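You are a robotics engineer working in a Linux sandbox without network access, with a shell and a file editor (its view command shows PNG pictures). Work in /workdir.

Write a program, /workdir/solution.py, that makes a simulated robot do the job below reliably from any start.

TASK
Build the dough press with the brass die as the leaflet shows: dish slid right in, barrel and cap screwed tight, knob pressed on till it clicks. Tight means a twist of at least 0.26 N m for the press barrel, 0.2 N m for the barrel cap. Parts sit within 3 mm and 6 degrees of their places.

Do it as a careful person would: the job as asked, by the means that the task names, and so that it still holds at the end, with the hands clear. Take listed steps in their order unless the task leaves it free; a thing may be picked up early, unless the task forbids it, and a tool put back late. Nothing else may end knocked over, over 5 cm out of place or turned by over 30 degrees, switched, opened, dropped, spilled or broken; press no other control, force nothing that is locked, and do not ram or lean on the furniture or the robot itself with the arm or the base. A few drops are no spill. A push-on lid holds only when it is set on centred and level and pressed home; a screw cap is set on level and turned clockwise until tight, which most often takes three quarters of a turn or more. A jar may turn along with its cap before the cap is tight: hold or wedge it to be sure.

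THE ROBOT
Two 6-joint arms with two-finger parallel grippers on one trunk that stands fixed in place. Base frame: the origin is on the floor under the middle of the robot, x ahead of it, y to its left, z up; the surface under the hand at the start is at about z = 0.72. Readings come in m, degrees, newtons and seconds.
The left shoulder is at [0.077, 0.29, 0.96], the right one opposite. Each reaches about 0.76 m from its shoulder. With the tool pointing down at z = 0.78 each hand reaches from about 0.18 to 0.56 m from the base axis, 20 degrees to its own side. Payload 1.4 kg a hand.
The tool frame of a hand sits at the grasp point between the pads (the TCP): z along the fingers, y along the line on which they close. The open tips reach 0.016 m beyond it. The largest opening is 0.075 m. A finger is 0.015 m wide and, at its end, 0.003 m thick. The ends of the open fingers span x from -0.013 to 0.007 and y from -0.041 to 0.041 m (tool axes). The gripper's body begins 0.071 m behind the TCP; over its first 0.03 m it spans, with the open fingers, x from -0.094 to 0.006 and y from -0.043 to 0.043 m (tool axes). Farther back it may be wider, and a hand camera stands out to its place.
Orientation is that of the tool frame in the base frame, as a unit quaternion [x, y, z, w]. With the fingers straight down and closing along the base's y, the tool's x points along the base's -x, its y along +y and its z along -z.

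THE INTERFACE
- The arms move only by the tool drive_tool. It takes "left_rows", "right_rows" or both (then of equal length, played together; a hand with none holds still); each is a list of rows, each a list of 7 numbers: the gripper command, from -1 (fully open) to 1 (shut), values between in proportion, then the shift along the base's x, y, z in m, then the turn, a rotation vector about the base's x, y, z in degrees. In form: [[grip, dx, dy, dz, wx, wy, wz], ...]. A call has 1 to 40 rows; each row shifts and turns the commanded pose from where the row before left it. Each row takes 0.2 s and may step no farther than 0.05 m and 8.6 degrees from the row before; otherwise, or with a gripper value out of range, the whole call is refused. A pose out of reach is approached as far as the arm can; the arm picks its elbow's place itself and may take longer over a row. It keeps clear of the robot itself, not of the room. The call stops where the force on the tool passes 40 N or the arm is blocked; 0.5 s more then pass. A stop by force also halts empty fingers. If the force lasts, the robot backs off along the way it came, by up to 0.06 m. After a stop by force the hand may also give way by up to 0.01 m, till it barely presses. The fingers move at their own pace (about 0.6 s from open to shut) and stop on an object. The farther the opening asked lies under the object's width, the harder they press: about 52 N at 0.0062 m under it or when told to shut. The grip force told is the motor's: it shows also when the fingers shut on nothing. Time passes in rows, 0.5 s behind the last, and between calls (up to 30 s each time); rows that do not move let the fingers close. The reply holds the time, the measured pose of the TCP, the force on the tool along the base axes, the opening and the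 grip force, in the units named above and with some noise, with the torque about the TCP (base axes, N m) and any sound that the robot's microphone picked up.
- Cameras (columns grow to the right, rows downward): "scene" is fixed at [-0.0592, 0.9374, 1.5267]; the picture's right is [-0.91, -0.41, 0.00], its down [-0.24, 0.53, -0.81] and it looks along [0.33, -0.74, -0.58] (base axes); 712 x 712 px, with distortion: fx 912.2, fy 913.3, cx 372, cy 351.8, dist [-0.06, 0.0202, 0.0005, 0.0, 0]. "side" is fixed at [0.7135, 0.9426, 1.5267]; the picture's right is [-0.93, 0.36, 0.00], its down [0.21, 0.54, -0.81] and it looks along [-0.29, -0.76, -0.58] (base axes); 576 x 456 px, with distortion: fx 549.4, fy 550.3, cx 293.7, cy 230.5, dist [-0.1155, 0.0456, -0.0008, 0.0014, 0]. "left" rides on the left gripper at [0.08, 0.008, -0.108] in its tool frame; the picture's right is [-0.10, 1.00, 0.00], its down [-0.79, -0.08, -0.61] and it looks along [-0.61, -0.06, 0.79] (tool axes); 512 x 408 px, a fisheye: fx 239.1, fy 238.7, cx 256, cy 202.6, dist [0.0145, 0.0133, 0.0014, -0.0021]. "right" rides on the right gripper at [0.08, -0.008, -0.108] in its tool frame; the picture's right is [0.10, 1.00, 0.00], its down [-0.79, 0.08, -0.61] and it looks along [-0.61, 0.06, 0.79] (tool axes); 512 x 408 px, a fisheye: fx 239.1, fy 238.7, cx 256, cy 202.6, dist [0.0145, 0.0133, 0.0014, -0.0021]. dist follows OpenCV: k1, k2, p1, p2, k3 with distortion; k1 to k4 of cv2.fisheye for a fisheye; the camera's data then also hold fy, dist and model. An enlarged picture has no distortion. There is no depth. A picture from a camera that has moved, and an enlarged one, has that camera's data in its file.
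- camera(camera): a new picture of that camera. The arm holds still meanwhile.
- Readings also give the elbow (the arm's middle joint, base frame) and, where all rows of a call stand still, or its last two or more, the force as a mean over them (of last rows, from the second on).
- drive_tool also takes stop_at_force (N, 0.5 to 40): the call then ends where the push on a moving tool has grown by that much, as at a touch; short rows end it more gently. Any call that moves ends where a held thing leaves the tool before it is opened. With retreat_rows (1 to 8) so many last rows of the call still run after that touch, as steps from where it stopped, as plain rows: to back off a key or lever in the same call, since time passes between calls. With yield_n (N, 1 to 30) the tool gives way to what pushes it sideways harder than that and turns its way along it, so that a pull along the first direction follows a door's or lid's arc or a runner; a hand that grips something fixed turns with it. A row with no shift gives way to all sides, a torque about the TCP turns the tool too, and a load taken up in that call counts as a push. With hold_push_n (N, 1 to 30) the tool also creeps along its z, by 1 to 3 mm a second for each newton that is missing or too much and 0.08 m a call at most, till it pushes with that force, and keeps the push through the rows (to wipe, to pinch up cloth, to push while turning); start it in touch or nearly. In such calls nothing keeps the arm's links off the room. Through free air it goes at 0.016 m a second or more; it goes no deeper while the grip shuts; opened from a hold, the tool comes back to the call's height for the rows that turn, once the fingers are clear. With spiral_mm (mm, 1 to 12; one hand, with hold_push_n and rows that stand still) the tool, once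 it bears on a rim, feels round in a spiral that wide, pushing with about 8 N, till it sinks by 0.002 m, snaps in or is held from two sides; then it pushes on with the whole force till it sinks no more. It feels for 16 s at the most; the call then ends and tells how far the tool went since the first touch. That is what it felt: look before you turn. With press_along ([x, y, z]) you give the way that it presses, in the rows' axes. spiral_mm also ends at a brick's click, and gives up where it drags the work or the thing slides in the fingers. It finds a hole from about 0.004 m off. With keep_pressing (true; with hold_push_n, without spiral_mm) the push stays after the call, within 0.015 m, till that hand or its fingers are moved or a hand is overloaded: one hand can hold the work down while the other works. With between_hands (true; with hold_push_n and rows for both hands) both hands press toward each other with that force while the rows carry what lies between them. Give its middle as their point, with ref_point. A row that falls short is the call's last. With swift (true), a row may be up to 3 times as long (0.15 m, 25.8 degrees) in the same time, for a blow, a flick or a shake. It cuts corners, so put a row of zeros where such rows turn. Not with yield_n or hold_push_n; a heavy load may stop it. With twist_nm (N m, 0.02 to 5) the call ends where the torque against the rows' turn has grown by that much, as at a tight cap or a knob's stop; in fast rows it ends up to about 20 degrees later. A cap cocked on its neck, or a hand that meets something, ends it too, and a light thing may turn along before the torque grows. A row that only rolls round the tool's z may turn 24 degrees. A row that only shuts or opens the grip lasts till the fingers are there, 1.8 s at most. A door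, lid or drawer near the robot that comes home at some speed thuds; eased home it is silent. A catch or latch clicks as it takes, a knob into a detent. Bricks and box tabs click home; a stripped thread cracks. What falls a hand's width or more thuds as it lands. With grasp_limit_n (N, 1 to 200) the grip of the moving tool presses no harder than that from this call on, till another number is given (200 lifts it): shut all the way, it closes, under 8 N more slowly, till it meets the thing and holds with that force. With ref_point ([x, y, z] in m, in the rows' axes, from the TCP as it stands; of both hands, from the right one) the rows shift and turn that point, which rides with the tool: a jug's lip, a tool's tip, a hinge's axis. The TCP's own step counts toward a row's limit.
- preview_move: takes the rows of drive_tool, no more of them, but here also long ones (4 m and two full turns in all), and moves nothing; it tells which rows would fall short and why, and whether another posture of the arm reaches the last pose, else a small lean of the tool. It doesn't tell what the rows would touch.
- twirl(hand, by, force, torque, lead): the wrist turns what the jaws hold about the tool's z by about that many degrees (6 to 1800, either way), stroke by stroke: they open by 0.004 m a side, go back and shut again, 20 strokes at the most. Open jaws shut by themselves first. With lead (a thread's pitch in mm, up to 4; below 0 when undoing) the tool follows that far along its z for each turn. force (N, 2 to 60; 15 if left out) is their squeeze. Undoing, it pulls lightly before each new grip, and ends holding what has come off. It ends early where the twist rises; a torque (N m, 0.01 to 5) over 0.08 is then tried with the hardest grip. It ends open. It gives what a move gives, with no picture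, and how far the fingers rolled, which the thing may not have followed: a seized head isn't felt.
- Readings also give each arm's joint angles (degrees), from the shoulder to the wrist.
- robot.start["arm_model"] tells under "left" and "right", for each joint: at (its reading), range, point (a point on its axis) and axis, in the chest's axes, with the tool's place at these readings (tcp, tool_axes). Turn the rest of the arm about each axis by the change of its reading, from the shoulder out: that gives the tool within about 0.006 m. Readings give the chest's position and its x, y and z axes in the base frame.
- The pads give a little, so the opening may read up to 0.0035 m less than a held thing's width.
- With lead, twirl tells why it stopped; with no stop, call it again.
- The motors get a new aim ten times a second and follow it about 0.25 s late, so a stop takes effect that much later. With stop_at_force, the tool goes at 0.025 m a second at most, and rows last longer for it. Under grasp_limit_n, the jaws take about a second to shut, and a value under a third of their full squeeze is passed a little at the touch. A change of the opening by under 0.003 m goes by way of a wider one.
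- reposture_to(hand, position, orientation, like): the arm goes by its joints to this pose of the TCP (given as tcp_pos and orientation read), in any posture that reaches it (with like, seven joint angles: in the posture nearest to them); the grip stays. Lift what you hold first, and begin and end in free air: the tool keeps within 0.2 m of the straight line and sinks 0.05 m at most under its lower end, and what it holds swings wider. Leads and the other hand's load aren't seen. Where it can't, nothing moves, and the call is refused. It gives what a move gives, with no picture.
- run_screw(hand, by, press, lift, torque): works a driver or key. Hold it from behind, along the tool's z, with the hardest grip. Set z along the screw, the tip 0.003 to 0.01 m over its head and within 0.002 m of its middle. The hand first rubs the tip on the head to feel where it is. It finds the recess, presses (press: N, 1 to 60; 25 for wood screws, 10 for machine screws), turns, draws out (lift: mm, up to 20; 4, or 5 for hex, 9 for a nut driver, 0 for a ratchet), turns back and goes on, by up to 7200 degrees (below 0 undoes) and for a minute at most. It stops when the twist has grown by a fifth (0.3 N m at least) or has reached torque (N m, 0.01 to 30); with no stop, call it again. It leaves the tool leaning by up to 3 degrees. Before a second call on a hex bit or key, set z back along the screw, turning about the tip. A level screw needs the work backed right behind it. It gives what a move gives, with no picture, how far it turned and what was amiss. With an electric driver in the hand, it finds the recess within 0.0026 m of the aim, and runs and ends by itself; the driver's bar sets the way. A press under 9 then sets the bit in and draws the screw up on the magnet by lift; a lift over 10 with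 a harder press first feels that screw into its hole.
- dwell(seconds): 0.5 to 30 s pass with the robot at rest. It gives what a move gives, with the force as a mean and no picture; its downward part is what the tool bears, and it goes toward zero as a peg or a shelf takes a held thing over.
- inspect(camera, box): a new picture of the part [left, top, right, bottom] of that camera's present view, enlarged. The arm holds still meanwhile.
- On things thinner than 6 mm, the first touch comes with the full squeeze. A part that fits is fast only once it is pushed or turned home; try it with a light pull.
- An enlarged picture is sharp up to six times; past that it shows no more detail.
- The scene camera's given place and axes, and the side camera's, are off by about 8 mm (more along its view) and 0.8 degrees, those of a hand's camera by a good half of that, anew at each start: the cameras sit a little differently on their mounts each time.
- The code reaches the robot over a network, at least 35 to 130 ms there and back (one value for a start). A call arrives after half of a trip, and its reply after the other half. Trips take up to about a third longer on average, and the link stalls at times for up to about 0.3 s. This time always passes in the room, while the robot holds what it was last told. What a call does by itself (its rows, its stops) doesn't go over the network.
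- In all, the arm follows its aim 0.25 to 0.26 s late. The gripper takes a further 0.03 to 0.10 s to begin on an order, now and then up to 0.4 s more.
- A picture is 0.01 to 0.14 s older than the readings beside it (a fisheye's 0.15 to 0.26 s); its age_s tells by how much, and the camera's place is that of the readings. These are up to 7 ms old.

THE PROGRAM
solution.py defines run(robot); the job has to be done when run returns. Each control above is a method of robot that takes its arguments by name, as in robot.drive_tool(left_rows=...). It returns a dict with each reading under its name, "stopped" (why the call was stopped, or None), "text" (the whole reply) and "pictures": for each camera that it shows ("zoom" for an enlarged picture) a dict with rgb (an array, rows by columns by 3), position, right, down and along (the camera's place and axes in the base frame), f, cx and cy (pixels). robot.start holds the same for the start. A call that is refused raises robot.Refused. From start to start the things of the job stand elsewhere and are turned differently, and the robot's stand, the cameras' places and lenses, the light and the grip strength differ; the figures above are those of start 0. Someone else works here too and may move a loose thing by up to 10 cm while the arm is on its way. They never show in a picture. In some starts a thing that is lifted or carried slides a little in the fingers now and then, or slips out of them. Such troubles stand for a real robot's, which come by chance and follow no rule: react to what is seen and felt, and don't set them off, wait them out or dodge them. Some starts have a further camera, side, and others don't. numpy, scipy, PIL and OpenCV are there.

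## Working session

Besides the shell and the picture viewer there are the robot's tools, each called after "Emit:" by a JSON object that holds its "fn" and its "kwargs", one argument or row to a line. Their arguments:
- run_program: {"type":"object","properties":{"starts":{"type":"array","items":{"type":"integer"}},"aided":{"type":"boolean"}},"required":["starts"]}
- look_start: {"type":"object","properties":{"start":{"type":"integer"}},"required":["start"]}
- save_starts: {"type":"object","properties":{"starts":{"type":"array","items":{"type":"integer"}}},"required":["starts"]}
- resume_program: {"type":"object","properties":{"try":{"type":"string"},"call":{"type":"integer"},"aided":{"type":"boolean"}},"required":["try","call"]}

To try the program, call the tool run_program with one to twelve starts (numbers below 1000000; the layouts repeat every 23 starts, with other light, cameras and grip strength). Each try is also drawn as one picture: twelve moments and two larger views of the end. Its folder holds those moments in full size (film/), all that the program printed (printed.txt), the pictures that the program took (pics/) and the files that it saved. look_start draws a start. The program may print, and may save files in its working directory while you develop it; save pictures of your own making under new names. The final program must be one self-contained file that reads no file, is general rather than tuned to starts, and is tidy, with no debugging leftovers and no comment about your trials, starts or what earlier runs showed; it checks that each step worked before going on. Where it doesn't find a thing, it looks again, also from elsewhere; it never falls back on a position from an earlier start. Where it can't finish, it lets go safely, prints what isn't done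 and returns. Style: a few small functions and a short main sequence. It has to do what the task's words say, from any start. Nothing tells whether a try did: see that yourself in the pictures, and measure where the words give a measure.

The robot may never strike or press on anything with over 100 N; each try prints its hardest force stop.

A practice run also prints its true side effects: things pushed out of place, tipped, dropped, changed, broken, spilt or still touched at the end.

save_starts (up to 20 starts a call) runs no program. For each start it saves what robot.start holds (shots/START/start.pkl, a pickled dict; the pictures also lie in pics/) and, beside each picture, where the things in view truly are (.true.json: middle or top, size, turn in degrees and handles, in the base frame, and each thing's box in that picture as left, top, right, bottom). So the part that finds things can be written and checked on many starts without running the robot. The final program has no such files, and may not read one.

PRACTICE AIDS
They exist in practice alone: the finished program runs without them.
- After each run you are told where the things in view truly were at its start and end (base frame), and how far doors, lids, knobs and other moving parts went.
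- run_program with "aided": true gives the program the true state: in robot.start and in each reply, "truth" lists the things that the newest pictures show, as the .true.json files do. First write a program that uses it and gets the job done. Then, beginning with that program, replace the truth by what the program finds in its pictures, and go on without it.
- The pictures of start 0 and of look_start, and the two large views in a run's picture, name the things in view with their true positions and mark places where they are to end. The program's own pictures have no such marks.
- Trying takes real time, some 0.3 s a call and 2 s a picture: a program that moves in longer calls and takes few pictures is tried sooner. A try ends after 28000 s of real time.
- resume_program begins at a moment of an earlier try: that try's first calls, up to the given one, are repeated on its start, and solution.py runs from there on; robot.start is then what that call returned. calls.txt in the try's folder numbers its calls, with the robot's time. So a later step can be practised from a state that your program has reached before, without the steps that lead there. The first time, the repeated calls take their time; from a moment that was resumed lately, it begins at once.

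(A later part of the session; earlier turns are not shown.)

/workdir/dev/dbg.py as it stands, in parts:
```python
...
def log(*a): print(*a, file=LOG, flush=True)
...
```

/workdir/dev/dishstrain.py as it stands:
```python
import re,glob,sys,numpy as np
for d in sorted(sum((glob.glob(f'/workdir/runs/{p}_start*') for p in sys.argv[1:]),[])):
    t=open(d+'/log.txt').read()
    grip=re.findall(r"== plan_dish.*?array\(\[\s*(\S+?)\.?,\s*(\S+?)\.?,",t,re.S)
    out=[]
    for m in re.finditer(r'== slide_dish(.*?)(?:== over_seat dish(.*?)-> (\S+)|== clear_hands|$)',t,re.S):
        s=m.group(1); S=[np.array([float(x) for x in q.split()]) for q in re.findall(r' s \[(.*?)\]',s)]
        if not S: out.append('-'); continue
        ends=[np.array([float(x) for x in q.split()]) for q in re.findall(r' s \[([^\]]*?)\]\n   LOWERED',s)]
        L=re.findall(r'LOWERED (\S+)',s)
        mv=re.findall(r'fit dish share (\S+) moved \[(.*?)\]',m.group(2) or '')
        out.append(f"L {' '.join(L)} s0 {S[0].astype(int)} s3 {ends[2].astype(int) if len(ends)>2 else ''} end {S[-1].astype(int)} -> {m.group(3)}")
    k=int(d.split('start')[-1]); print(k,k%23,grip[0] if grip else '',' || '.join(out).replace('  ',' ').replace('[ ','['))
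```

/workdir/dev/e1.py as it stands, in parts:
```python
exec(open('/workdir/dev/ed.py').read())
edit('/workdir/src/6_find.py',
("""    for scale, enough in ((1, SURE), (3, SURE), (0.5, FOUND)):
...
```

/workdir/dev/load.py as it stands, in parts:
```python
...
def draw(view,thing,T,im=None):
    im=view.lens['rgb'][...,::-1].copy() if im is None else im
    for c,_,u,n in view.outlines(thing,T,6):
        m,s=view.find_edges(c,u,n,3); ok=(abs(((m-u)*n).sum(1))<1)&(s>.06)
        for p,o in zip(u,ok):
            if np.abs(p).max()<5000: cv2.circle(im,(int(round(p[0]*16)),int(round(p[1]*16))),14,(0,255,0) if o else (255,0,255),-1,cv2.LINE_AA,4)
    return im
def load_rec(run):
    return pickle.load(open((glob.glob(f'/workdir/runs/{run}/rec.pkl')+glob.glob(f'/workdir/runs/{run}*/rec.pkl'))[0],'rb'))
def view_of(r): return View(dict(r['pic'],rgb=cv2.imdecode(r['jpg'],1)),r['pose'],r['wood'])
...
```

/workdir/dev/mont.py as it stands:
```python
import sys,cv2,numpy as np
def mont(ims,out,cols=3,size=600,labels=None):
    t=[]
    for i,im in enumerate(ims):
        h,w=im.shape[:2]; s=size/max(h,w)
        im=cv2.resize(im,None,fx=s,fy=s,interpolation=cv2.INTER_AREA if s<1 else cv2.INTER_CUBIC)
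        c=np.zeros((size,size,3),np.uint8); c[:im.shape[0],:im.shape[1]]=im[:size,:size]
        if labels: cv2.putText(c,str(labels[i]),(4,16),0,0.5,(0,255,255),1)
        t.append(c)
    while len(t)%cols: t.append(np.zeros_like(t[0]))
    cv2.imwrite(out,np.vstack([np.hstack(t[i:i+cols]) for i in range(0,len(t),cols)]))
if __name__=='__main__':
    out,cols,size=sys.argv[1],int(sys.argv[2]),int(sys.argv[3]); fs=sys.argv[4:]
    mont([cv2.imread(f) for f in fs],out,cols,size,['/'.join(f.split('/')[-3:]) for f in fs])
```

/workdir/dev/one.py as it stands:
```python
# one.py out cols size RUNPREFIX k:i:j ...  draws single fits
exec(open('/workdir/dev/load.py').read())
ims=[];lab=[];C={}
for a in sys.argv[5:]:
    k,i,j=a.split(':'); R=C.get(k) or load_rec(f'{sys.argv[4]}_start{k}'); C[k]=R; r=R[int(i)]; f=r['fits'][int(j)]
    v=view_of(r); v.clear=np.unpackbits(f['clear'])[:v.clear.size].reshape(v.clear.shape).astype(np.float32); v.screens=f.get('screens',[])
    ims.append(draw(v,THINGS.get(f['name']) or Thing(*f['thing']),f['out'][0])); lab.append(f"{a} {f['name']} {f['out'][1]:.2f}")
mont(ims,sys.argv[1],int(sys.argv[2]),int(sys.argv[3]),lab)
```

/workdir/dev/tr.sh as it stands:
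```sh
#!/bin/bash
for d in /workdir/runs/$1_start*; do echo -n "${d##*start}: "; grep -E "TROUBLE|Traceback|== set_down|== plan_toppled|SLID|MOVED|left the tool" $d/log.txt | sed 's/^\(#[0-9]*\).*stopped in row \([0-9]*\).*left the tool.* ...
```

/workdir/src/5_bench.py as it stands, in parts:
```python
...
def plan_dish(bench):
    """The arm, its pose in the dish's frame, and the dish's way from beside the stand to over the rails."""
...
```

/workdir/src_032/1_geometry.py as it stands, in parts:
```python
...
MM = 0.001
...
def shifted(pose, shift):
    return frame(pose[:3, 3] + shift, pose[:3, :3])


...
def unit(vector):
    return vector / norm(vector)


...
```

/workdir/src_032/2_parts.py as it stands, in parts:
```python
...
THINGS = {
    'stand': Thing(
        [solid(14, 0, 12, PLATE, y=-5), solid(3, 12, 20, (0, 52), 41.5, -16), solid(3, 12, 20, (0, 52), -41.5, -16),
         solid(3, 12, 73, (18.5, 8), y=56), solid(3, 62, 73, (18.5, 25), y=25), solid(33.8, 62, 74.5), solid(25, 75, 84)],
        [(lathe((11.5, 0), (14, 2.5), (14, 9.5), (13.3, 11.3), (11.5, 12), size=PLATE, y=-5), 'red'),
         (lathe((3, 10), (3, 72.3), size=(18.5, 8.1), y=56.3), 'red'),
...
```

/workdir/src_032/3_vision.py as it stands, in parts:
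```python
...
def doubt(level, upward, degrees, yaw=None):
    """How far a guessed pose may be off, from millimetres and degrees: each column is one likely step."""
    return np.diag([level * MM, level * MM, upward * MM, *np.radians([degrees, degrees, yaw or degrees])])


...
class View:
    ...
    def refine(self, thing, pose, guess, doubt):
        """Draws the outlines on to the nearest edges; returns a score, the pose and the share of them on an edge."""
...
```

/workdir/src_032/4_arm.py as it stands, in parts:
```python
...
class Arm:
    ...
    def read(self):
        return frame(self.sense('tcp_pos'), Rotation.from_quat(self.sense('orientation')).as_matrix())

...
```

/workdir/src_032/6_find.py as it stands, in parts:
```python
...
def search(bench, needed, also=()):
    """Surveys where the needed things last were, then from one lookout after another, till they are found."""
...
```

```bash
cd /workdir; python3 dev/dishstrain.py 033; echo; ./dev/tr.sh 033 900; grep -n "== plan_dish" -A 500 runs/033_start231/log.txt | grep -v "^[0-9]*-#[0-9]* .* n3  p.*gap 2" | cut -c1-190 | head -190
```

```text
1 1 ('-25', '-61') L 6.8 -0.2 0.1 18.9 11.9 -5.6 9.8 -3.1 s0 [3 2 11] s3 [-1 -11 -21] end [-36 -13 -34] -> 0.2
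109 17 ('-36', '-28') L 3.0 -4.4 -1.6 24.7 3.4 -4.1 4.5 s0 [4 3 7] s3 [-4 -17 -13] end [-29 -28 -18] -> 1.0
17 17 ('-36', '-28') L 3.0 -3.4 -2.1 23.7 3.5 -2.6 4.7 s0 [2 3 3] s3 [-5 -16 -15] end [-30 -27 -22] -> 1.0
214 7 ('-12', '-61') L 7.6 -0.1 3.1 11.6 -1.0 -0.1 -1.1 s0 [6 0 3] s3 [-1 0 -5] end [15 4 1] -> 2.0
215 8 ('20', '-61') L 8.6 -4.0 2.5 -2.7 0.3 -2.8 s0 [7 5 8] s3 [0 -12 -10] end [12 -11 -9] -> 0.9
217 10 ('18', '-61') L 4.7 -3.1 -1.0 -1.6 -2.7 -1.6 s0 [7 6 3] s3 [0 -10 -13] end [10 -5 -10] -> 0.6
224 17 ('-36', '-28') L 1.5 -2.7 -3.0 20.5 -0.7 -5.4 -0.8 s0 [1 2 0] s3 [-5 -9 -12] end [-30 -21 -18] -> -0.7
231 1 ('-25', '-61') - || L 6.2 -5.8 -0.3 20.2 -0.5 3.9 -0.7 s0 [15 16 4] s3 [11 -2 -13] end [-21  2 -34] -> inf
24 1 ('-25', '-61') L 5.9 -7.2 0.0 0.3 -1.7 -0.9 s0 [0 3 11] s3 [-2 -12 -9] end [-24 -15 -28] -> 1.4
4 4 ('-36', '-50') L 8.5 -2.2 2.2 1.0 1.2 0.7 s0 [5 2 4] s3 [-3 4 -9] end [8 9 -5] -> 2.1
63 17 ('-36', '-28') L 1.8 -3.5 -2.8 22.8 -1.1 -7.5 -1.5 s0 [-3 3 5] s3 [-8 -10 -17] end [-36 -20 -18] -> -0.2
86 17 ('-36', '-28') L 3.3 -4.2 -1.9 26.4 6.0 -0.3 6.4 6.2 s0 [2 5 6] s3 [-7 -19 -15] end [-35 -30 -20] -> 2.5

1: SLID dish [4 1 -6 -1 4 -1.];

109: T:dish notbetween;SLID dish [-0 1 4 0 -4 0.];

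17: MOVED dish [0.395,-0.007,0.742] -78.0 @ 134 -> [0.39,-0.01,0.741] -78.0 tilt 0 @ 135;

214: 
215: MOVED dish [0.479,-0.241,0.729] -127.0 @ 49 -> [0.539,-0.226,0.729] -127.0 tilt 0 @ 50;T:dish has been moved;T:dish notbetween;

217: 
224: SLID dish [1 -1 6 -0 -7 0.];

231: SLID dish [-15 0 -17 0 2 -0.];MOVED stand [0.489,0.026,0.762] 85.0 @ 65 -> [0.491,0.033,0.762] 89.0 tilt 0 @ 66;MOVED stand [0.491,0.033,0.762] 89.0 @ 66 -> [0.492,0.04,0.762] 92.0 tilt 0 @ 67;MOVED stand [0.492,0.04,0.762] 92.0 @ 67 -> [0.492,0.043,0.762] 94.0 tilt 0 @ 68;T:stand gone;MOVED plunger [0.42,-0.09,0.787] -95.0 @ 79 -> [0.416,-0.095,0.787] -97.0 tilt 0 @ 80;set_down;MOVED dish [0.489,-0.321,0.729] 66.0 @ 96 -> [0.544,-0.336,0.729] 66.0 tilt 0 @ 97;T:dish gone;MOVED dish [0.508,0.03,0.746] 90.0 @ 198 -> [0.508,0.023,0.746] 84.0 tilt 6 @ 199;T:dish does not lie in its place;MOVED dish [0.508,0.023,0.746] 84.0 @ 217 -> [0.512,0.017,0.748] 94.0 tilt 3 @ 218;MOVED dish [0.512,0.017,0.748] 94.0 @ 218 -> [0.512,0.011,0.75] 100.0 tilt 3 @ 219;MOVED dish [0.512,0.011,0.75] 100.0 @ 219 -> [0.511,0.012,0.747] 100.0 tilt 8 @ 220;MOVED dish [0.511,0.012,0.747] 100.0 @ 220 -> [0.511,0.01,

24: 
4: 
63: SLID dish [-0 0 9 -0 -11 0.];

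86: MOVED dish [0.393,-0.009,0.748] -78.0 @ 145 -> [0.39,-0.01,0.741] -80.0 tilt 0 @ 146;

72:== plan_dish
73-   cost dish 14.3
74-   -> ('right', array([-25., -61.,  26.]), 'lean 45', (-0.088, -0.018, 0.02))
75-== take dish
76-#50 85.3 r n18  p [423.6, -271.1, 790.8] F [-1.1, -0.4, 0.6] T [0.03, -0.02, 0.0] gap 24.6 0.0  
77-   pic 31 fit dish share 0.77 moved [ 4.  -5.4 -1.9 -0.4 -0.1  1.8] at [ 498.8 -309.7  718.1] err [-2.1 -8.6 -1.9]
78-#52 88.1 r n8  p [432.4, -291.6, 756.5] F [0.1, 0.3, 0.1] T [0.01, 0.02, -0.05] gap 24.6 0.0  
80-   pic 32 fit dish share 0.81 moved [ 3.4 -5.5  1.4 -0.6 -0.4  0.1] at [ 502.2 -315.2  719.5] err [  1.3 -14.1  -0.5]
81-#55 91.5 r n5  p [433.0, -303.6, 740.6] F [1.1, -0.1, 0.0] T [0.06, -0.03, -0.01] gap 24.6 0.1  
84-#58 95.5 r n3 {'grasp_limit_n': 50} p [434.1, -302.8, 741.7] F [-0.5, -0.4, 1.0] T [-0.01, -0.06, 0.09] gap 2.2 53.5  
85-#59 97.3 r n6  p [427.0, -304.7, 764.9] F [0.7, 0.0, -2.2] T [-0.06, 0.07, 0.0] gap 2.2 53.2  
86-== slide_dish (-0.088, -0.018, 0.02)
87-#60 105.8 r n34  p [583.8, -97.2, 780.8] F [-0.1, -0.5, -1.0] T [-0.01, -0.07, 0.03] gap 2.2 52.9  
88-   pic 33 fit dish share 0.59 moved [-1.6 -4.2  1.5  0.3 -0.4  2.1] at [522.7 -73.3 758.4] err [-4.1 13.8  1.4]
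89-   pic 34 fit dish share 0.65 moved [ 0.  -0.4 22.7 -1.7 -0.1  0. ] at [524.3 -69.5 779.7] err [-2.5 17.5 22.7]
90-   SLID dish [-15.   0. -17.   0.   2.  -0.]
91-#63 108.5 r n5  p [578.3, -93.5, 759.9] F [1.9, 0.3, -0.9] T [-0.01, -0.04, 0.01] gap 2.2 53.2  
93-#65 113.2 r n14  p [582.9, -62.9, 757.3] F [-5.8, -15.9, 7.3] T [0.13, 0.07, 1.04] gap 3.2 53.1  
94-   MOVED stand [0.489, 0.026, 0.762] 85.0 @ 65 -> [0.491, 0.033, 0.762] 89.0 tilt 0 @ 66
95-#66 114.8 r n5  p [595.2, -49.2, 752.8] F [-5.1, -15.4, 6.3] T [-0.07, 0.15, 1.07] gap 4.4 52.8  
96-   MOVED stand [0.491, 0.033, 0.762] 89.0 @ 66 -> [0.492, 0.04, 0.762] 92.0 tilt 0 @ 67
97-#67 116.4 r n4  p [604.5, -37.0, 749.7] F [4.7, -13.0, 6.2] T [-0.07, 0.37, 0.94] gap 5.2 53.1  
98-   MOVED stand [0.492, 0.04, 0.762] 92.0 @ 67 -> [0.492, 0.043, 0.762] 94.0 tilt 0 @ 68
99-#68 117.8 r n4  p [608.6, -29.4, 748.9] F [2.7, -12.9, 5.1] T [-0.07, 0.18, 1.1] gap 5.5 52.8  
100-#69 118.7 r n3  p [609.3, -28.8, 749.4] F [4.2, -12.8, 3.8] T [-0.06, 0.15, 1.05] gap 5.6 52.7  right hand out of reach, approached as far as the arm can: row 1 (row 1: the arm is stretc
101-#70 119.9 r n3  p [609.5, -28.2, 748.6] F [-1.3, -13.7, 3.4] T [-0.02, 0.21, 1.09] gap 5.6 54.0  
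102-#71 121.1 r n3  p [609.5, -27.3, 748.6] F [-0.4, -14.2, 3.8] T [0.03, 0.18, 1.12] gap 5.6 53.0  
103-#72 122.4 r n3  p [609.8, -27.1, 748.7] F [1.8, -14.1, 4.3] T [-0.01, 0.16, 1.12] gap 5.6 52.8  
104-#73 123.8 r n4  p [610.6, -28.1, 748.5] F [-1.2, -10.4, 1.9] T [-0.04, 0.16, 0.89] gap 5.5 52.9  
105-#74 125.3 r n4  p [610.1, -28.7, 749.5] F [3.2, -9.1, 1.5] T [-0.06, 0.1, 0.87] gap 5.1 53.1  
106-#75 126.5 r n3  p [610.1, -29.7, 750.7] F [1.9, -7.4, 0.3] T [-0.05, 0.01, 0.9] gap 4.8 52.7  
107-#76 127.8 r n3  p [609.4, -33.8, 751.5] F [-1.2, -7.4, 1.1] T [-0.04, 0.05, 0.86] gap 4.0 52.8  
108-#77 129.0 r n3  p [607.0, -38.8, 749.7] F [2.3, -6.7, 0.0] T [-0.05, 0.12, 0.85] gap 3.4 53.0  
109-   pic 35 fit dish share 0.47 moved [ -0.1   0.5 -10.1  -3.4   2.2  -0.1] at [547.3 -13.3 737. ] err [ 0.4 43.9 16. ]
110-   pic 36 fit dish share 0.58 moved [-0.2 -2.   3.6 16.9 -0.3  0.7] at [547.1 -15.8 750.6] err [ 0.3 41.4 29.6]
111-   pic 36 fit press share 0.35 moved [ 0.2 -0.7 -1.5  0.6  0.4 -0.2] at [490.1  24.7 730.5] 
112-TROUBLE the stand is not where it was
113-== clear_hands
114-   MOVED plunger [0.42, -0.09, 0.787] -95.0 @ 79 -> [0.416, -0.095, 0.787] -97.0 tilt 0 @ 80
115-#80 134.7 r n19  p [563.4, -63.2, 754.7] F [3.1, -0.2, -2.2] T [-0.01, -0.1, 0.0] gap 2.1 53.0  
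116-== set_down
117-   cost table 2.2
118-   cost goal 10.0
119-#81 141.1 r n23  p [547.8, -346.4, 755.0] F [-1.2, -0.5, -1.1] T [-0.03, -0.04, 0.03] gap 2.1 53.0  
121-   height 25.8 lateral [0.7 0.5 0. ] s [10. 13. -2.]
123-   height 25.0 lateral [0.6 1.4 0. ] s [10. 12. -5.]
125-   height 23.5 lateral [ 0.7 -0.2  0. ] s [10. 12. -8.]
127-   height 22.8 lateral [0.8 0.2 0. ] s [  9.  12. -11.]
129-   height 22.5 lateral [0.9 0.4 0. ] s [  9.  12. -15.]
131-   height 22.4 lateral [0.9 0.5 0. ] s [  8.  12. -18.]
132-#88 149.9 r n4  p [546.3, -346.3, 746.9] F [2.1, -1.1, 2.0] T [0.12, 0.12, 0.06] gap 2.1 53.2  
133-   height 22.9 lateral [1.  0.7 0. ] s [  8.  11. -10.]
134-   LOWERED 22.4
135-#89 151.2 r n2  p [544.8, -346.1, 743.7] F [-0.2, 0.9, 0.3] T [0.0, 0.01, 0.0] gap 15.9 0.1  
136-#90 153.6 r n9  p [537.1, -358.0, 781.9] F [-0.3, 0.0, 0.0] T [0.04, -0.02, -0.03] gap 15.9 0.0  
137-#91 158.3 r n20  p [533.1, -367.3, 920.5] F [-1.2, 0.7, -0.8] T [0.01, 0.0, -0.01] gap 15.9 0.1  
138-== survey ['stand']
139-#92 162.5 r n17  p [296.8, -390.4, 974.3] F [0.6, -0.3, -0.6] T [-0.01, 0.0, -0.02] gap 15.9 0.2  
140-#93 166.1 l n14  p [374.2, 90.1, 968.1] F [-1.4, 0.8, -0.4] T [0.01, -0.02, 0.01] gap 3.7 0.2  
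141-   pic 38 fit press share 0.73 moved [ 8.2 -4.3 -1.1 -0.1  0.   4.2] at [492.1  42.1 718.9] 
142-   pic 38 fit press share 0.74 moved [ 0. -0. -0. -0. -0.  0.] at [492.1  42.  718.8] 
143:== plan_dish
144-   cost dish 22.5
145-   -> ('right', array([-36., -36.,  27.]), 'lean 35', (-0.078, -0.065, 0.02))
146-== take dish
147-#96 171.6 l n14  p [286.5, 389.0, 968.3] F [-0.7, -0.7, -0.6] T [0.05, 0.01, -0.03] gap 3.7 0.0  
148-   MOVED dish [0.489, -0.321, 0.729] 66.0 @ 96 -> [0.544, -0.336, 0.729] 66.0 tilt 0 @ 97
149-#97 174.9 r n12  p [496.4, -346.2, 792.2] F [-1.8, 0.9, -0.4] T [0.0, 0.02, 0.05] gap 23.9 0.0  
150-   pic 39 fit dish share 0.39 moved [  6.9 -15.4  -0.1  -0.    0.   -0.6] at [ 502.8 -319.   719.9] err [-46.3  18.5  -0.1]
151-TROUBLE the dish is not where it was
152-== clear_hands
153-#99 179.7 r n18  p [485.8, -339.9, 911.4] F [0.1, 0.0, -0.9] T [0.01, -0.01, -0.01] gap 23.9 0.1  
154-#100 182.5 r n10  p [295.5, -390.8, 974.6] F [0.4, 0.7, 1.0] T [0.03, -0.02, -0.04] gap 23.9 0.0  
155-#101 186.6 l n16  p [456.6, 53.2, 850.7] F [-1.7, 0.8, -0.1] T [-0.02, 0.01, 0.01] gap 75.1 0.1  
156-== over_seat dish
157-   pic 40 fit dish share 0.00 moved [-0.   0.1 -1.7 -0.3 -0.1 -0.1] at [510.3  43.5 730.3] err [-38.8 381.   10.3]
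158-   pic 40 fit dish share 0.00 moved [ 0.9 -0.1 -2.7 -0.2 -0.5  0. ] at [511.2  43.3 729.3] err [-37.9 380.8   9.3]
159-   pic 40 fit dish share 0.00 moved [-0.4  0.3 -1.1 -0.   0.3 -0.3] at [509.9  43.7 730.9] err [-39.2 381.2  10.9]
160-   -> inf
161-== survey ['dish']
162-#103 192.2 l n16  p [286.7, 388.2, 964.6] F [0.1, 0.3, -1.7] T [-0.01, -0.03, 0.03] gap 75.1 0.0  
163-#104 194.6 r n8  p [369.3, -295.1, 966.8] F [-0.2, -0.5, 0.1] T [0.04, -0.01, 0.02] gap 4.0 0.1  
164-   pic 42 fit dish share 0.66 moved [-3.8 -4.9  0.8 -3.7 -2.5  4.8] at [ 537.  -338.5  720.8] err [-12.1  -1.    0.8]
165-   pic 42 fit dish share 0.72 moved [10.7 -2.7 -7.1  1.   3.  -0.8] at [ 547.7 -341.2  713.8] err [-1.4 -3.7 -6.2]
166:== plan_dish
167-   cost dish 23.1
168-   -> ('right', array([-36., -36.,  27.]), 'lean 35', (-0.078, -0.065, 0.02))
169-== take dish
170-#107 199.8 r n12  p [552.5, -378.7, 788.2] F [-1.0, 0.3, 0.6] T [0.02, 0.01, -0.01] gap 24.2 0.0  
171-   pic 43 fit dish share 0.77 moved [-1.6  2.5  4.  -0.2  0.5  1.3] at [ 546.1 -338.7  717.7] err [-3.  -1.2 -2.3]
172-#109 202.4 r n7  p [559.2, -383.8, 755.1] F [-0.1, 1.8, 0.7] T [0.02, 0.02, 0.01] gap 24.2 0.0  
173-   pic 44 fit dish share 0.84 moved [-0.2 -0.7  1.5 -0.   0.   0.4] at [ 545.9 -339.4  719.2] err [-3.3 -1.9 -0.8]
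174-#111 204.3 r n4  p [564.8, -387.0, 741.8] F [-1.6, 0.4, 0.9] T [-0.04, 0.05, 0.0] gap 24.2 0.1  
179-#116 210.7 r n3 {'grasp_limit_n': 50} p [565.0, -386.1, 741.6] F [0.7, 0.5, 0.6] T [-0.01, 0.07, -0.04] gap 2.2 52.8  
180-#117 212.6 r n6  p [558.5, -385.0, 759.4] F [0.6, 0.7, -1.7] T [-0.04, -0.04, 0.01] gap 2.2 53.4  
181-== slide_dish (-0.078, -0.065, 0.02)
182-#118 217.1 r n14  p [621.1, -66.3, 780.4] F [-2.3, -1.5, -1.1] T [-0.05, -0.09, -0.04] gap 2.2 53.5  
183-   pic 45 fit dish share 0.85 moved [-2.2 -0.2  2.7  0.   1.5  0.1] at [581.5 -34.3 759.1] err [-0.6  1.2  2.1]
184-   pic 45 fit press share 0.60 moved [-0.1 -1.3  1.7  0.4 -0.2  1.7] at [492.   40.7 733.7] 
187-#122 223.7 r n14  p [565.7, 11.4, 768.1] F [1.3, 1.8, -1.9] T [-0.03, -0.04, 0.05] gap 2.2 53.6  
192-   pic 46 fit dish share 0.86 moved [-0.3 -0.1  0.5 -0.1 -0.1 -0.1] at [527.9  44.4 749.9] err [-1.1  4.2  4.2]
193-   pic 46 fit press share 0.70 moved [-1.1  5.3  1.5 -0.1  0.5 -1.2] at [490.9  46.  735.2] 
194-#128 230.9 r n4  p [563.7, 21.6, 761.7] F [1.7, 0.1, -1.1] T [-0.06, -0.09, 0.04] gap 2.2 53.2  
199-   height 16.0 lateral [0.5 0.3 0. ] s [15. 16.  4.]
201-   height 16.7 lateral [2. 1. 0.] s [14. 16. -1.]
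203-   height 14.6 lateral [1.5 1.6 0. ] s [13. 14. -3.]
205-   height 9.3 lateral [0.1 0.1 0. ] s [13. 15. -1.]
207-   height 6.9 lateral [0.1 0.1 0. ] s [13. 15. -3.]
209-   height 6.7 lateral [0.1 0.1 0. ] s [13. 15. -7.]
211-   height 7.2 lateral [1.2 1.3 0. ] s [ 12.  14. -11.]
213-   height 6.2 lateral [1.6 1.6 0. ] s [ 11.  13. -14.]
214-#140 246.1 r n4  p [566.6, 26.2, 757.8] F [-2.9, -2.4, -1.2] T [-0.05, -0.06, 0.01] gap 2.2 53.4  
215-   height 6.4 lateral [0.5 1.  0. ] s [14. 15. -5.]
216-   LOWERED 6.2
218-   height 10.6 lateral [0.9 0.1 0.8] s [13. 12. -5.]
220-   height 10.2 lateral [1.  0.1 1.1] s [13.  8. -6.]
222-   height 8.1 lateral [1.5 0.1 1.8] s [12.  6. -7.]
224-   height 5.8 lateral [1.2 0.1 1.8] s [11.  5. -8.]
226-   height 3.9 lateral [1.4 0.1 2.4] s [ 11.   3. -10.]
228-   height -0.4 lateral [1.4 0.1 2.8] s [ 10.   3. -12.]
230-   height -3.3 lateral [1.3 0.1 3. ] s [  9.   2. -14.]
232-   height -5.0 lateral [1.6 0.1 3.1] s [  9.  -0. -14.]
234-   height -5.2 lateral [1.5 0.1 3.4] s [ 10.  -4. -14.]
236-   height -5.5 lateral [1.2 0.1 3.8] s [ 11.  -7. -14.]
238-   height -5.8 lateral [1.2 0.1 4. ] s [ 11. -11. -14.]
239-#152 261.2 r n4  p [569.4, 8.0, 758.6] F [-2.2, 1.9, -0.4] T [0.06, -0.05, -0.27] gap 2.2 53.0  
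240-   height -5.6 lateral [1.2 0.1 4.2] s [13. -2. -9.]
241-   LOWERED -5.8
242-#153 262.7 r n4  p [569.3, 11.0, 757.6] F [-1.5, 1.1, 0.1] T [0.04, -0.01, -0.15] gap 2.2 53.2  
245-   height 0.3 lateral [0.3 0.3 0. ] s [ 13.  -1. -11.]
247-   height -0.1 lateral [ 0.8  0.4 -0. ] s [ 12.  -2. -14.]
249-   height 0.2 lateral [0.9 0.2 0. ] s [ 12.  -2. -19.]
251-   height -0.3 lateral [ 0.7  0.4 -0. ] s [ 11.  -2. -22.]
252-#159 270.4 r n4  p [570.3, 12.2, 756.2] F [-0.1, 1.8, 0.7] T [-0.03, 0.13, -0.15] gap 2.2 52.9  
253-   height 0.1 lateral [1.1 0.3 0. ] s [ 11.  -2. -13.]
254-   LOWERED -0.3
256-   height 21.0 lateral [ 0.  -0.   1.6] s [  8.  -2. -14.]
258-   height 21.0 lateral [-0.   0.1  2.5] s [  4.  -2. -17.]
260-   height 20.4 lateral [-0.   0.5  3.4] s [  1.  -3. -19.]
262-   height 20.2 lateral [-0.1  0.7  3.2] s [ -3.  -4. -22.]
263-#164 276.8 r n4  p [568.9, 12.0, 757.6] F [-1.1, 0.5, 1.2] T [0.01, 0.0, -0.07] gap 2.2 53.3  
264-   height 20.6 lateral [-0.   0.   1.8] s [  5.  -2. -15.]
265-   LOWERED 20.2
267-   height 20.4 lateral [-0.   0.1  2.4] s [  1.  -2. -17.]
269-   height 17.9 lateral [-0.   0.5  2.2] s [ -0.  -3. -19.]
271-   height 15.5 lateral [-0.   0.6  2.7] s [ -2.  -3. -21.]
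273-   height 13.5 lateral [-0.1  0.8  3.1] s [ -3.  -4. -23.]
275-   height 12.3 lateral [-0.1  1.1  3.5] s [ -6.  -5. -25.]
277-   height 10.1 lateral [-0.2  2.   3.9] s [ -7.  -6. -26.]
279-   height 9.1 lateral [-0.2  2.4  5.2] s [-10.  -7. -26.]
281-   height 8.6 lateral [-0.3  3.3  5.9] s [-13.  -8. -26.]
283-   height 8.0 lateral [-0.3  3.3  7. ] s [-16.  -7. -26.]
285-   height 7.5 lateral [-0.2  3.   7.8] s [-19.  -7. -26.]
287-   height 6.2 lateral [-0.2  2.4  8.9] s [-21.  -6. -26.]
289-   height 3.4 lateral [-0.1  1.1 11.9] s [-22.  -5. -28.]
291-   height -0.3 lateral [ 0.  -0.3 13.2] s [-22.  -4. -27.]
293-   height -0.5 lateral [ 0.1 -0.8 13.9] s [-25.  -3. -26.]
294-#179 295.7 r n4  p [544.9, 2.3, 773.7] F [5.9, 2.0, -1.4] T [0.07, -0.14, -0.26] gap 2.2 53.0  
295-   height -0.6 lateral [ 0.5 -5.6 16.3] s [-19.   0. -22.]
297-   height -1.0 lateral [ 0.7 -9.  16.5] s [-15.   5. -23.]
298-   LOWERED -0.5
300-   height 15.3 lateral [-0.  -0.1  0. ] s [-15.   5. -27.]
302-   height 12.4 lateral [ 0.1 -0.3  0. ] s [-15.   5. -28.]
304-   height 12.2 lateral [ 0.  -0.2  0. ] s [-15.   5. -32.]
306-   height 9.9 lateral [-0. -0.  0.] s [-15.   5. -34.]
308-   height 6.6 lateral [0.  0.5 0. ] s [-16.   4. -34.]
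310-   height 4.7 lateral [0.2 1.1 0. ] s [-16.   3. -36.]
312-   height 4.3 lateral [0.3 1.2 0. ] s [-16.   2. -40.]
314-   height 4.0 lateral [0.3 1.5 0. ] s [-16.   2. -44.]
316-   height 3.9 lateral [0.3 1.3 0. ] s [-16.   1. -47.]
317-#190 309.6 r n4  p [546.3, 1.1, 762.7] F [1.2, 0.4, 5.0] T [0.04, 0.43, -0.06] gap 2.2 53.0  
318-   height 4.3 lateral [0.5 1.2 0. ] s [-16.   1. -39.]
320-   height 4.4 lateral [0.5 1.1 0. ] s [-16.   2. -35.]
322-   height 4.5 lateral [0.5 0.8 0. ] s [-15.   1. -32.]
323-   LOWERED 3.9
325-   height -0.9 lateral [ 0.  -0.3  1.7] s [-18.   1. -33.]
327-   height -0.5 lateral [ 0.  -0.1  2.2] s [-22.   1. -35.]
329-   height -0.7 lateral [ 0.  -0.6  3.3] s [-25.   2. -37.]
331-   height -0.7 lateral [ 0.1 -0.7  3.6] s [-29.   2. -40.]
332-#197 318.5 r n4  p [545.0, -1.4, 764.9] F [3.5, -0.1, 0.7] T [0.02, 0.04, -0.22] gap 2.2 52.7  
333-   height -0.7 lateral [ 0.1 -1.3  2.6] s [-21.   2. -34.]
334-   LOWERED -0.7
335-   TRUE stand [0.492, 0.044, 0.762] yaw 95.0 tilt 0 [0.72, 0.805] @ 197 {}
336-   TRUE dish [0.507, 0.031, 0.751] yaw 92.0 tilt 3 [0.739, 0.764] @ 197 {}
337-#198 319.7 r n2  p [543.9, -7.7, 764.4] F [1.2, -1.3, 3.2] T [0.16, 0.13, -0.05] gap 16.0 0.0  
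338-   MOVED dish [0.508, 0.03, 0.746] 90.0 @ 198 -> [0.508, 0.023, 0.746] 84.0 tilt 6 @ 199
339-#199 322.2 r n9  p [499.9, -13.7, 782.8] F [0.8, 0.5, -0.4] T [-0.01, -0.04, 0.0] gap 16.2 0.1  
340-== over_seat dish
341-   pic 47 fit dish share 0.47 moved [ -0.3 -12.2   5.7  -0.2   0.3   1.5] at [508.9  35.3 740.9] err [-3.   9.9  5.7]
342-   pic 47 fit dish share 0.47 moved [  4.4 -19.7  -1.9  -5.8   3.2  -4.4] at [513.6  27.8 733.3] err [ 1.7  2.4 -1.9]
```

```bash
cd /workdir; sed -i "s#'/workdir/src#'src#g" dev/e1.py; cat dev/ed.py; python3 dev/one.py v/a.png 3 480 033 231:31:0 231:32:0 231:33:0 231:34:0 24:32:0 24:33:0; grep -n "pic 3[1-6] " runs/033_start24/log.txt runs/033_start1/log.txt runs/032_start231/log.txt | cut -c1-170
```

```text
def edit(p,*pairs):
    p='/workdir/'+p; s=open(p).read()
    for a,b in pairs:
        assert s.count(a)==1,(s.count(a),a)
        s=s.replace(a,b)
    open(p,'w').write(s)
def between(p,a,b,new):
    p='/workdir/'+p; s=open(p).read(); i=s.index(a); j=s.index(b,i) if b else len(s)
    open(p,'w').write(s[:i]+new+s[j:])
runs/033_start24/log.txt:77:   pic 31 fit dish share 0.87 moved [-7.8  1.2  0.6  0.   0.4  1.1] at [ 494.7 -303.4  720.6] err [-5.8 -3.1  0.6]
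runs/033_start24/log.txt:80:   pic 32 fit dish share 0.81 moved [ 0.   1.2  0.6 -0.2  1.3 -2.1] at [ 494.7 -302.2  721.2] err [-5.8 -1.8  1.2]
runs/033_start24/log.txt:93:   pic 33 fit dish share 0.78 moved [-0.1  1.   0.3  0.8 -0.5 -0.4] at [522.1 -67.7 755.7] err [-4.4  2.6  3.7]
runs/033_start24/log.txt:94:   pic 33 fit press share 0.62 moved [-3.7  4.4 -0.1  0.4  0.2 -0.2] at [485.8  30.5 731.9] 
runs/033_start24/log.txt:101:   pic 34 fit dish share 0.66 moved [-0.1  0.  -0.1 -0.1 -0.  -0. ] at [521.6  27.5 748.7] err [ 0.8 -0.6  3.8]
runs/033_start24/log.txt:102:   pic 34 fit press share 0.75 moved [ 1.9 -0.3  1.5  0.3 -0.1  0.4] at [487.7  30.2 733.3] 
runs/033_start24/log.txt:227:   pic 35 fit dish share 0.78 moved [-0.9  0.4  0.3 -0.2 -0.4 -1.3] at [505.   28.8 733.7] err [-1.7  1.1  0.3]
runs/033_start24/log.txt:228:   pic 35 fit press share 0.78 moved [ 0.8 -3.8 -0.2  0.2 -0.1 -0.7] at [488.5  26.4 733.2] 
runs/033_start1/log.txt:70:   pic 31 fit dish share 0.81 moved [ 3.7 -3.6 -2.2 -0.3  0.2 -2.1] at [ 494.7 -307.6  717.8] err [-5.1 -3.5 -2.2]
runs/033_start1/log.txt:71:   pic 31 fit dish share 0.81 moved [ 0.  -0.  -0.  -0.1 -0.  -0. ] at [ 494.7 -307.6  717.8] err [-5.1 -3.5 -2.2]
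runs/033_start1/log.txt:79:   pic 32 fit dish share 0.87 moved [ 0.1 -2.4  0.  -0.6 -0.1  1.1] at [ 494.8 -310.   720. ] err [-5.  -5.9  0. ]
runs/033_start1/log.txt:83:   pic 33 fit dish share 0.81 moved [ 4.2 -4.2  0.8 -1.  -0.1 -0.7] at [ 499.  -314.2  720.8] err [ -0.8 -10.2   0.8]
runs/033_start1/log.txt:94:   pic 34 fit dish share 0.57 moved [-1.2 -3.6  1.9  0.6  0.2  1.1] at [521.  -74.4 757.7] err [-2.8 11.7  1.7]
runs/033_start1/log.txt:95:   pic 35 fit dish share 0.67 moved [-0.1  0.2  0.3  3.8 -0.9  0.4] at [522.1 -70.6 756.1] err [-1.6 15.5  0.1]
runs/033_start1/log.txt:104:   pic 36 fit dish share 0.81 moved [-1.6 -7.   2.2 -4.3  0.8  1.6] at [522.4  11.4 750.5] err [-2.3 10.4  4.5]
runs/033_start1/log.txt:105:   pic 36 fit press share 0.72 moved [-1.5  6.3 -0.  -0.5 -0.1  0.1] at [487.3  28.6 732. ] 
runs/032_start231/log.txt:76:   pic 31 fit dish share 0.36 moved [ 2.5 -6.6  5.8 -1.2 -1.3 -1.4] at [ 498.4 -310.5  725.8] 
runs/032_start231/log.txt:83:   pic 32 fit dish share 0.00 moved [-3.4  1.1 -5.3 -0.5  1.5 -0.5] at [504.7  24.6 726.7] 
runs/032_start231/log.txt:84:   pic 32 fit dish share 0.00 moved [  1.5  -2.1  -0.4 -11.3   1.6  -0.4] at [509.6  21.4 731.6] 
runs/032_start231/log.txt:85:   pic 32 fit dish share 0.00 moved [-0.7 -0.6 -0.4 -0.1 -0.2 -0.3] at [507.4  22.9 731.6] 
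runs/032_start231/log.txt:90:   pic 34 fit dish share 0.81 moved [ 5.3  2.8 -1.9 -1.6  1.9 -0.4] at [ 552.2 -253.1  718.1] 
runs/032_start231/log.txt:91:   pic 34 fit dish share 0.88 moved [ 0.8  0.3  0.4  0.4 -0.9  0.1] at [ 553.  -252.8  718.5] 
runs/032_start231/log.txt:97:   pic 35 fit dish share 0.71 moved [ 3.3  4.3  0.  -0.2  0.6 -0. ] at [ 556.3 -248.5  718.5] 
runs/032_start231/log.txt:99:   pic 36 fit dish share 0.70 moved [ 0.3  0.2  0.6 -0.3  0.9  0.3] at [ 556.6 -248.4  719.2] 
```

View /workdir/v/a.png

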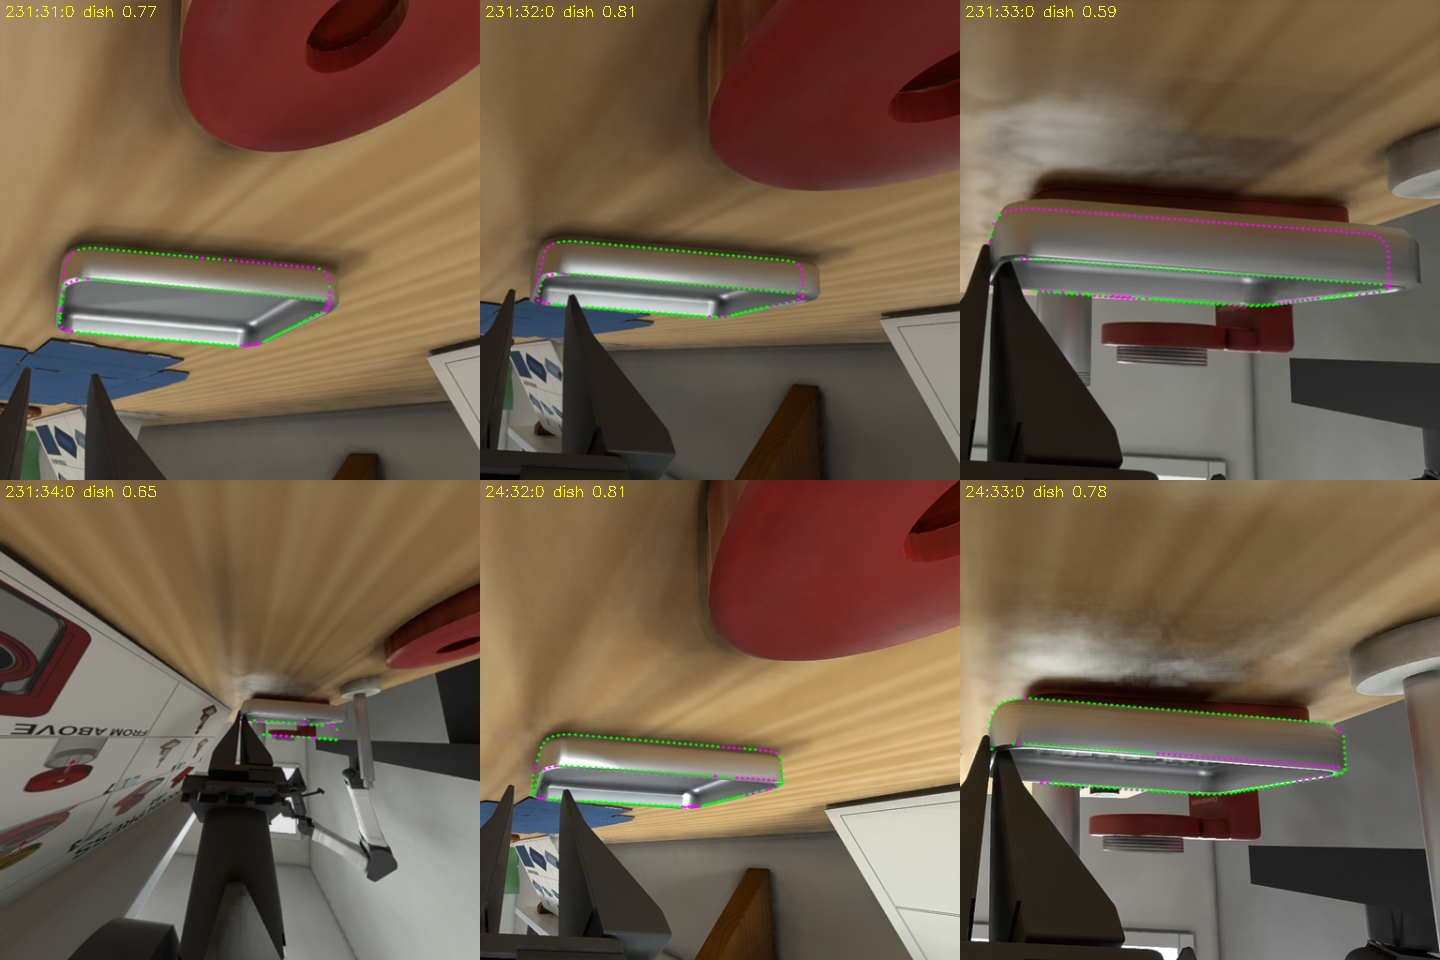

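```bash
cd /workdir; python3 dev/e1.py; cat > dev/t2.py <<'E'
exec(open('/workdir/dev/load.py').read())
ims=[];lab=[]
for k,i in ((231,31),(231,32),(231,33),(1,32),(1,33),(1,34),(24,31),(24,32)):
    r=load_rec(f'033_start{k}')[i]; f=r['fits'][0]
    v=view_of(r); v.clear=np.unpackbits(f['clear'])[:v.clear.size].reshape(v.clear.shape).astype(np.float32); v.screens=f.get('screens',[])
    P=f['out'][0]; s=unit((P-v.pose)[:3,3]); print(k,i,'graze %.0f dist %.0f'%(np.degrees(np.arcsin(-s[2])),norm((P-v.pose)[:3,3])*1e3),end=': ')
    for d in (0,-4,-8,-12,-16,-20):
        g=shifted(P,s*d*MM); sc,p,sh=v.refine(THINGS['dish'],g,g,doubt(8,2.5,.5,8)); print('%d>%.0f %.2f'%(d,(p-P)[:3,3]@s*1e3,sh),end=' | ')
        if d==-12: ims.append(draw(v,THINGS['dish'],p)); lab.append(f'{k}:{i} {sh:.2f}')
    print()
mont(ims,'v/a.png',3,480,lab[:6]) if 0 else mont(ims[:6],'v/a.png',3,480,lab[:6])
E
python3 dev/t2.py
```

```text
231 31 graze 24 dist 225: 0>1 0.76 | -4>1 0.76 | -8>-3 0.67 | -12>-4 0.68 | -16>-5 0.67 | -20>-9 0.68 | 
231 32 graze 16 dist 201: 0>2 0.79 | -4>2 0.79 | -8>0 0.74 | -12>-7 0.66 | -16>-15 0.76 | -20>-16 0.77 | 
231 33 graze 13 dist 183: 0>-6 0.80 | -4>-6 0.72 | -8>-7 0.74 | -12>-8 0.66 | -16>-25 0.70 | -20>-25 0.69 | 
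1 32 graze 26 dist 217: 0>1 0.85 | -4>0 0.87 | -8>-0 0.87 | -12>-5 0.71 | -16>-5 0.72 | -20>-9 0.60 | 
1 33 graze 18 dist 195: 0>1 0.83 | -4>1 0.84 | -8>0 0.81 | -12>-3 0.65 | -16>-6 0.66 | -20>-9 0.65 | 
1 34 graze 16 dist 177: 0>-4 0.67 | -4>-4 0.71 | -8>-9 0.65 | -12>-22 0.67 | -16>-23 0.66 | -20>-22 0.64 | 
24 31 graze 27 dist 197: 0>-1 0.92 | -4>-1 0.92 | -8>-1 0.91 | -12>-1 0.91 | -16>-5 0.81 | -20>-13 0.62 | 
24 32 graze 19 dist 178: 0>-0 0.78 | -4>-0 0.77 | -8>-2 0.65 | -12>-9 0.62 | -16>-12 0.67 | -20>-15 0.60 | 
```

View /workdir/v/a.png

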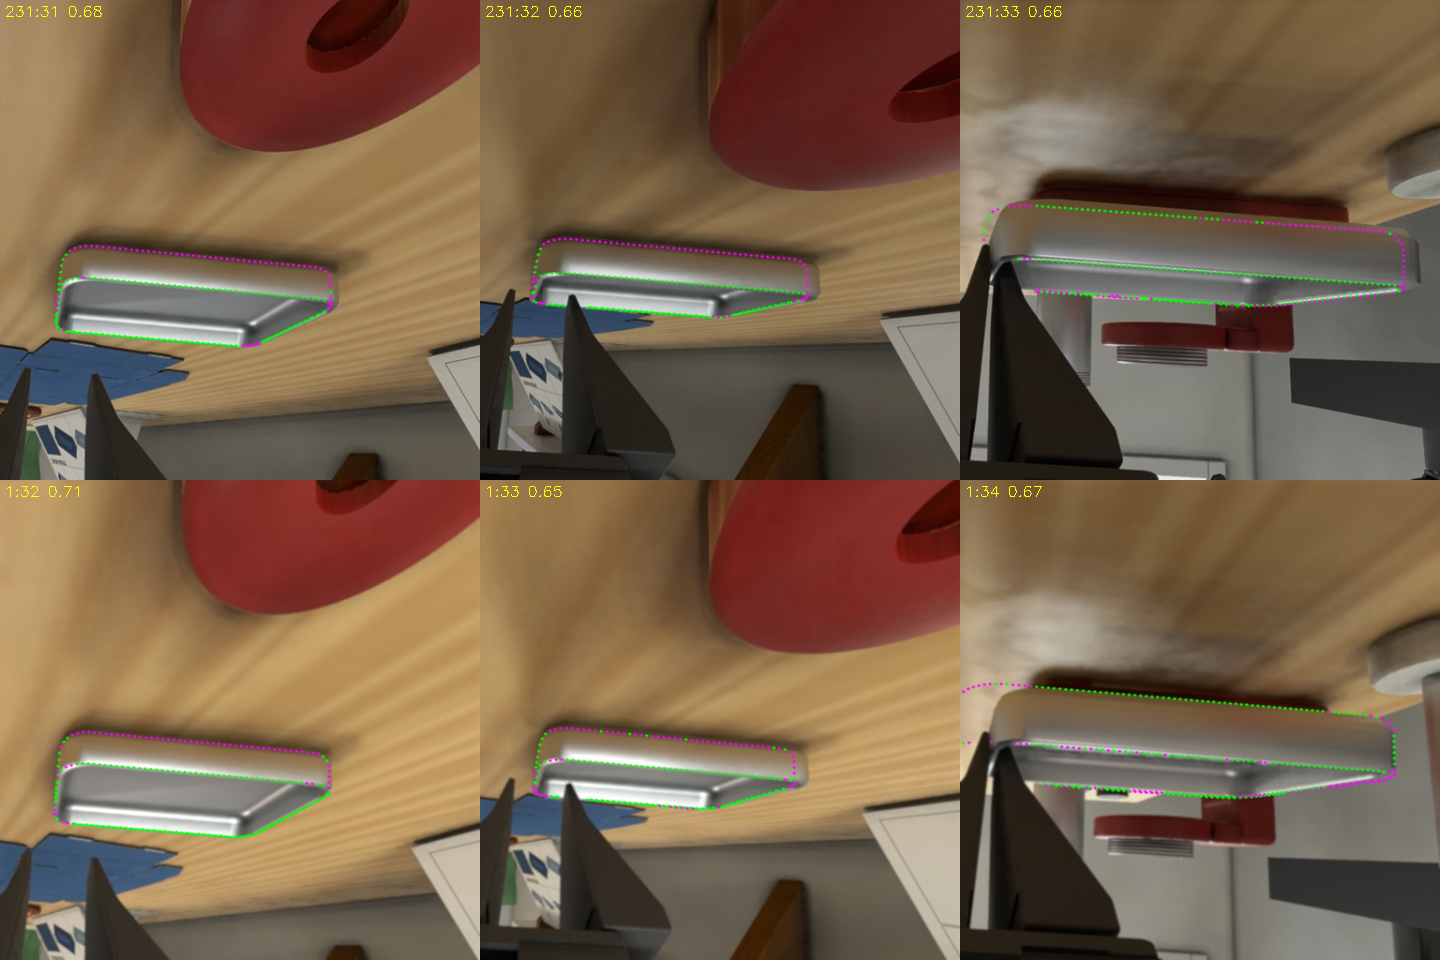

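```bash
cd /workdir; cat > dev/t3.py <<'E'
exec(open('/workdir/dev/load.py').read())
import re
rows=[]
for d in sorted(glob.glob('runs/02[4-7]_start*')+glob.glob('runs/03[1-3]_start*')):
    if not os.path.exists(d+'/rec.pkl'): continue
    t=open(d+'/log.txt').read(); k=int(d.split('start')[-1])
    m=re.search(r"== plan_dish.*?lean (\d+)",t,re.S)
    if not m or int(m.group(1))<30: continue
    R=pickle.load(open(d+'/rec.pkl','rb')); out=[]
    for i,r in enumerate(R):
        if not r['tag'].startswith(('take dish','slide_dish')) or not r['fits']: continue
        f=[f for f in r['fits'] if f['name']=='dish'][-1]; P=f['out'][0]; s=unit((P-r['pose'])[:3,3])
        e=re.findall(r'pic %d fit dish .*err \[(.*?)\]'%i,t); e=np.array([float(x) for x in e[-1].split()])@unit(s*[1,1,0]) if e else None
        out.append('%s%.0f° %.2f d%+.0f%s'%(r['tag'][0],np.degrees(np.arcsin(-s[2])),f['out'][1],(P-f['guess'])[:3,3]@s*1e3,'' if e is None else ' e%+.0f'%e))
    rows.append((k%23,d[6:].replace('_start',':'),m.group(1),' | '.join(out[:6])))
for r in sorted(rows): print(*r)
E
python3 dev/t3.py; for d in runs/03[12]_start*; do k=${d##*start}; echo -n "$((k%23)):$(grep -m1 -A2 '== plan_dish' $d/log.txt | grep -o 'lean [0-9]*' | cut -c6-) "; done
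```

```text
1 24:47 45 t27° 0.83 d+4 e+4 | t18° 0.70 d+5 e+9 | s15° 0.64 d-4 e+12 | s15° 0.86 d-2 e+3
1 24:70 45 t26° 0.82 d-2 e-2 | t18° 0.78 d-0 e-2 | s15° 0.67 d+0 e+5 | s14° 0.86 d+3 e+4
1 24:93 45 t25° 0.73 d+4 e+4 | t17° 0.67 d+4 e+7 | s16° 0.73 d-4 e+9 | s13° 0.81 d-1 e+5
1 25:116 45 t27° 0.81 d-6 e-0 | t19° 0.83 d-1 e-1 | s16° 0.77 d+0 e+2 | s16° 0.71 d-0 e-1
1 26:1 45 t27° 0.87 d-2 e+3 | t18° 0.79 d+5 e+8 | s15° 0.64 d-3 e+11 | s16° 0.74 d-2 e+4
1 27:208 45 t26° 0.73 d+3 | t17° 0.70 d+3 | s15° 0.79 d-4 | s15° 0.85 d-0
1 32:231 45 t22° 0.36 d+4 | t51° 0.71 d+3 | t46° 0.70 d-0 | s42° 0.67 d-1 | s41° 0.66 d-1
1 33:1 45 t26° 0.87 d+2 e+2 | t18° 0.81 d+5 e+8 | s16° 0.57 d-3 e+12 | s16° 0.67 d+0 e+15 | s19° 0.81 d-6 e+11
1 33:231 45 t24° 0.77 d+7 e+6 | t16° 0.81 d+6 e+12 | s13° 0.59 d-4 e+14 | s7° 0.65 d-3 e+17 | s6° 0.47 d+1 e+41 | s1° 0.58 d-2 e+39
1 33:24 45 t27° 0.87 d-5 e-0 | t19° 0.81 d-1 e-2 | s15° 0.78 d+1 e+4 | s16° 0.66 d+0 e-1
4 26:4 30 t35° 0.87 d-2 e+6 | t27° 0.88 d+0 e+6 | s24° 0.78 d+1 e+1 | s23° 0.73 d-1 e-2
4 27:211 30 t35° 0.77 d+3 | t27° 0.84 d-0 | s24° 0.81 d-4 | s24° 0.68 d-1
4 32:234 30 t34° 0.85 d+2 | t27° 0.82 d-1 | s22° 0.85 d-0 | s23° 0.79 d-1
4 33:4 30 t34° 0.83 d-3 e+6 | t27° 0.87 d+1 e+6 | s24° 0.77 d+0 e+2 | s24° 0.78 d-0 e-2
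11 31:218 35 t39° 0.84 d+3 | t31° 0.81 d+2 | s27° 0.92 d-1 | s27° 0.75 d-0
5:20 6:20 7:20 8:25 9:20 10:20 11:35 12:20 13:25 14:20 15:20 22:10 16:20 17:15 18:20 19:20 20:20 21:20 0:20 1:45 2:20 3:20 4:30 14:20 
```

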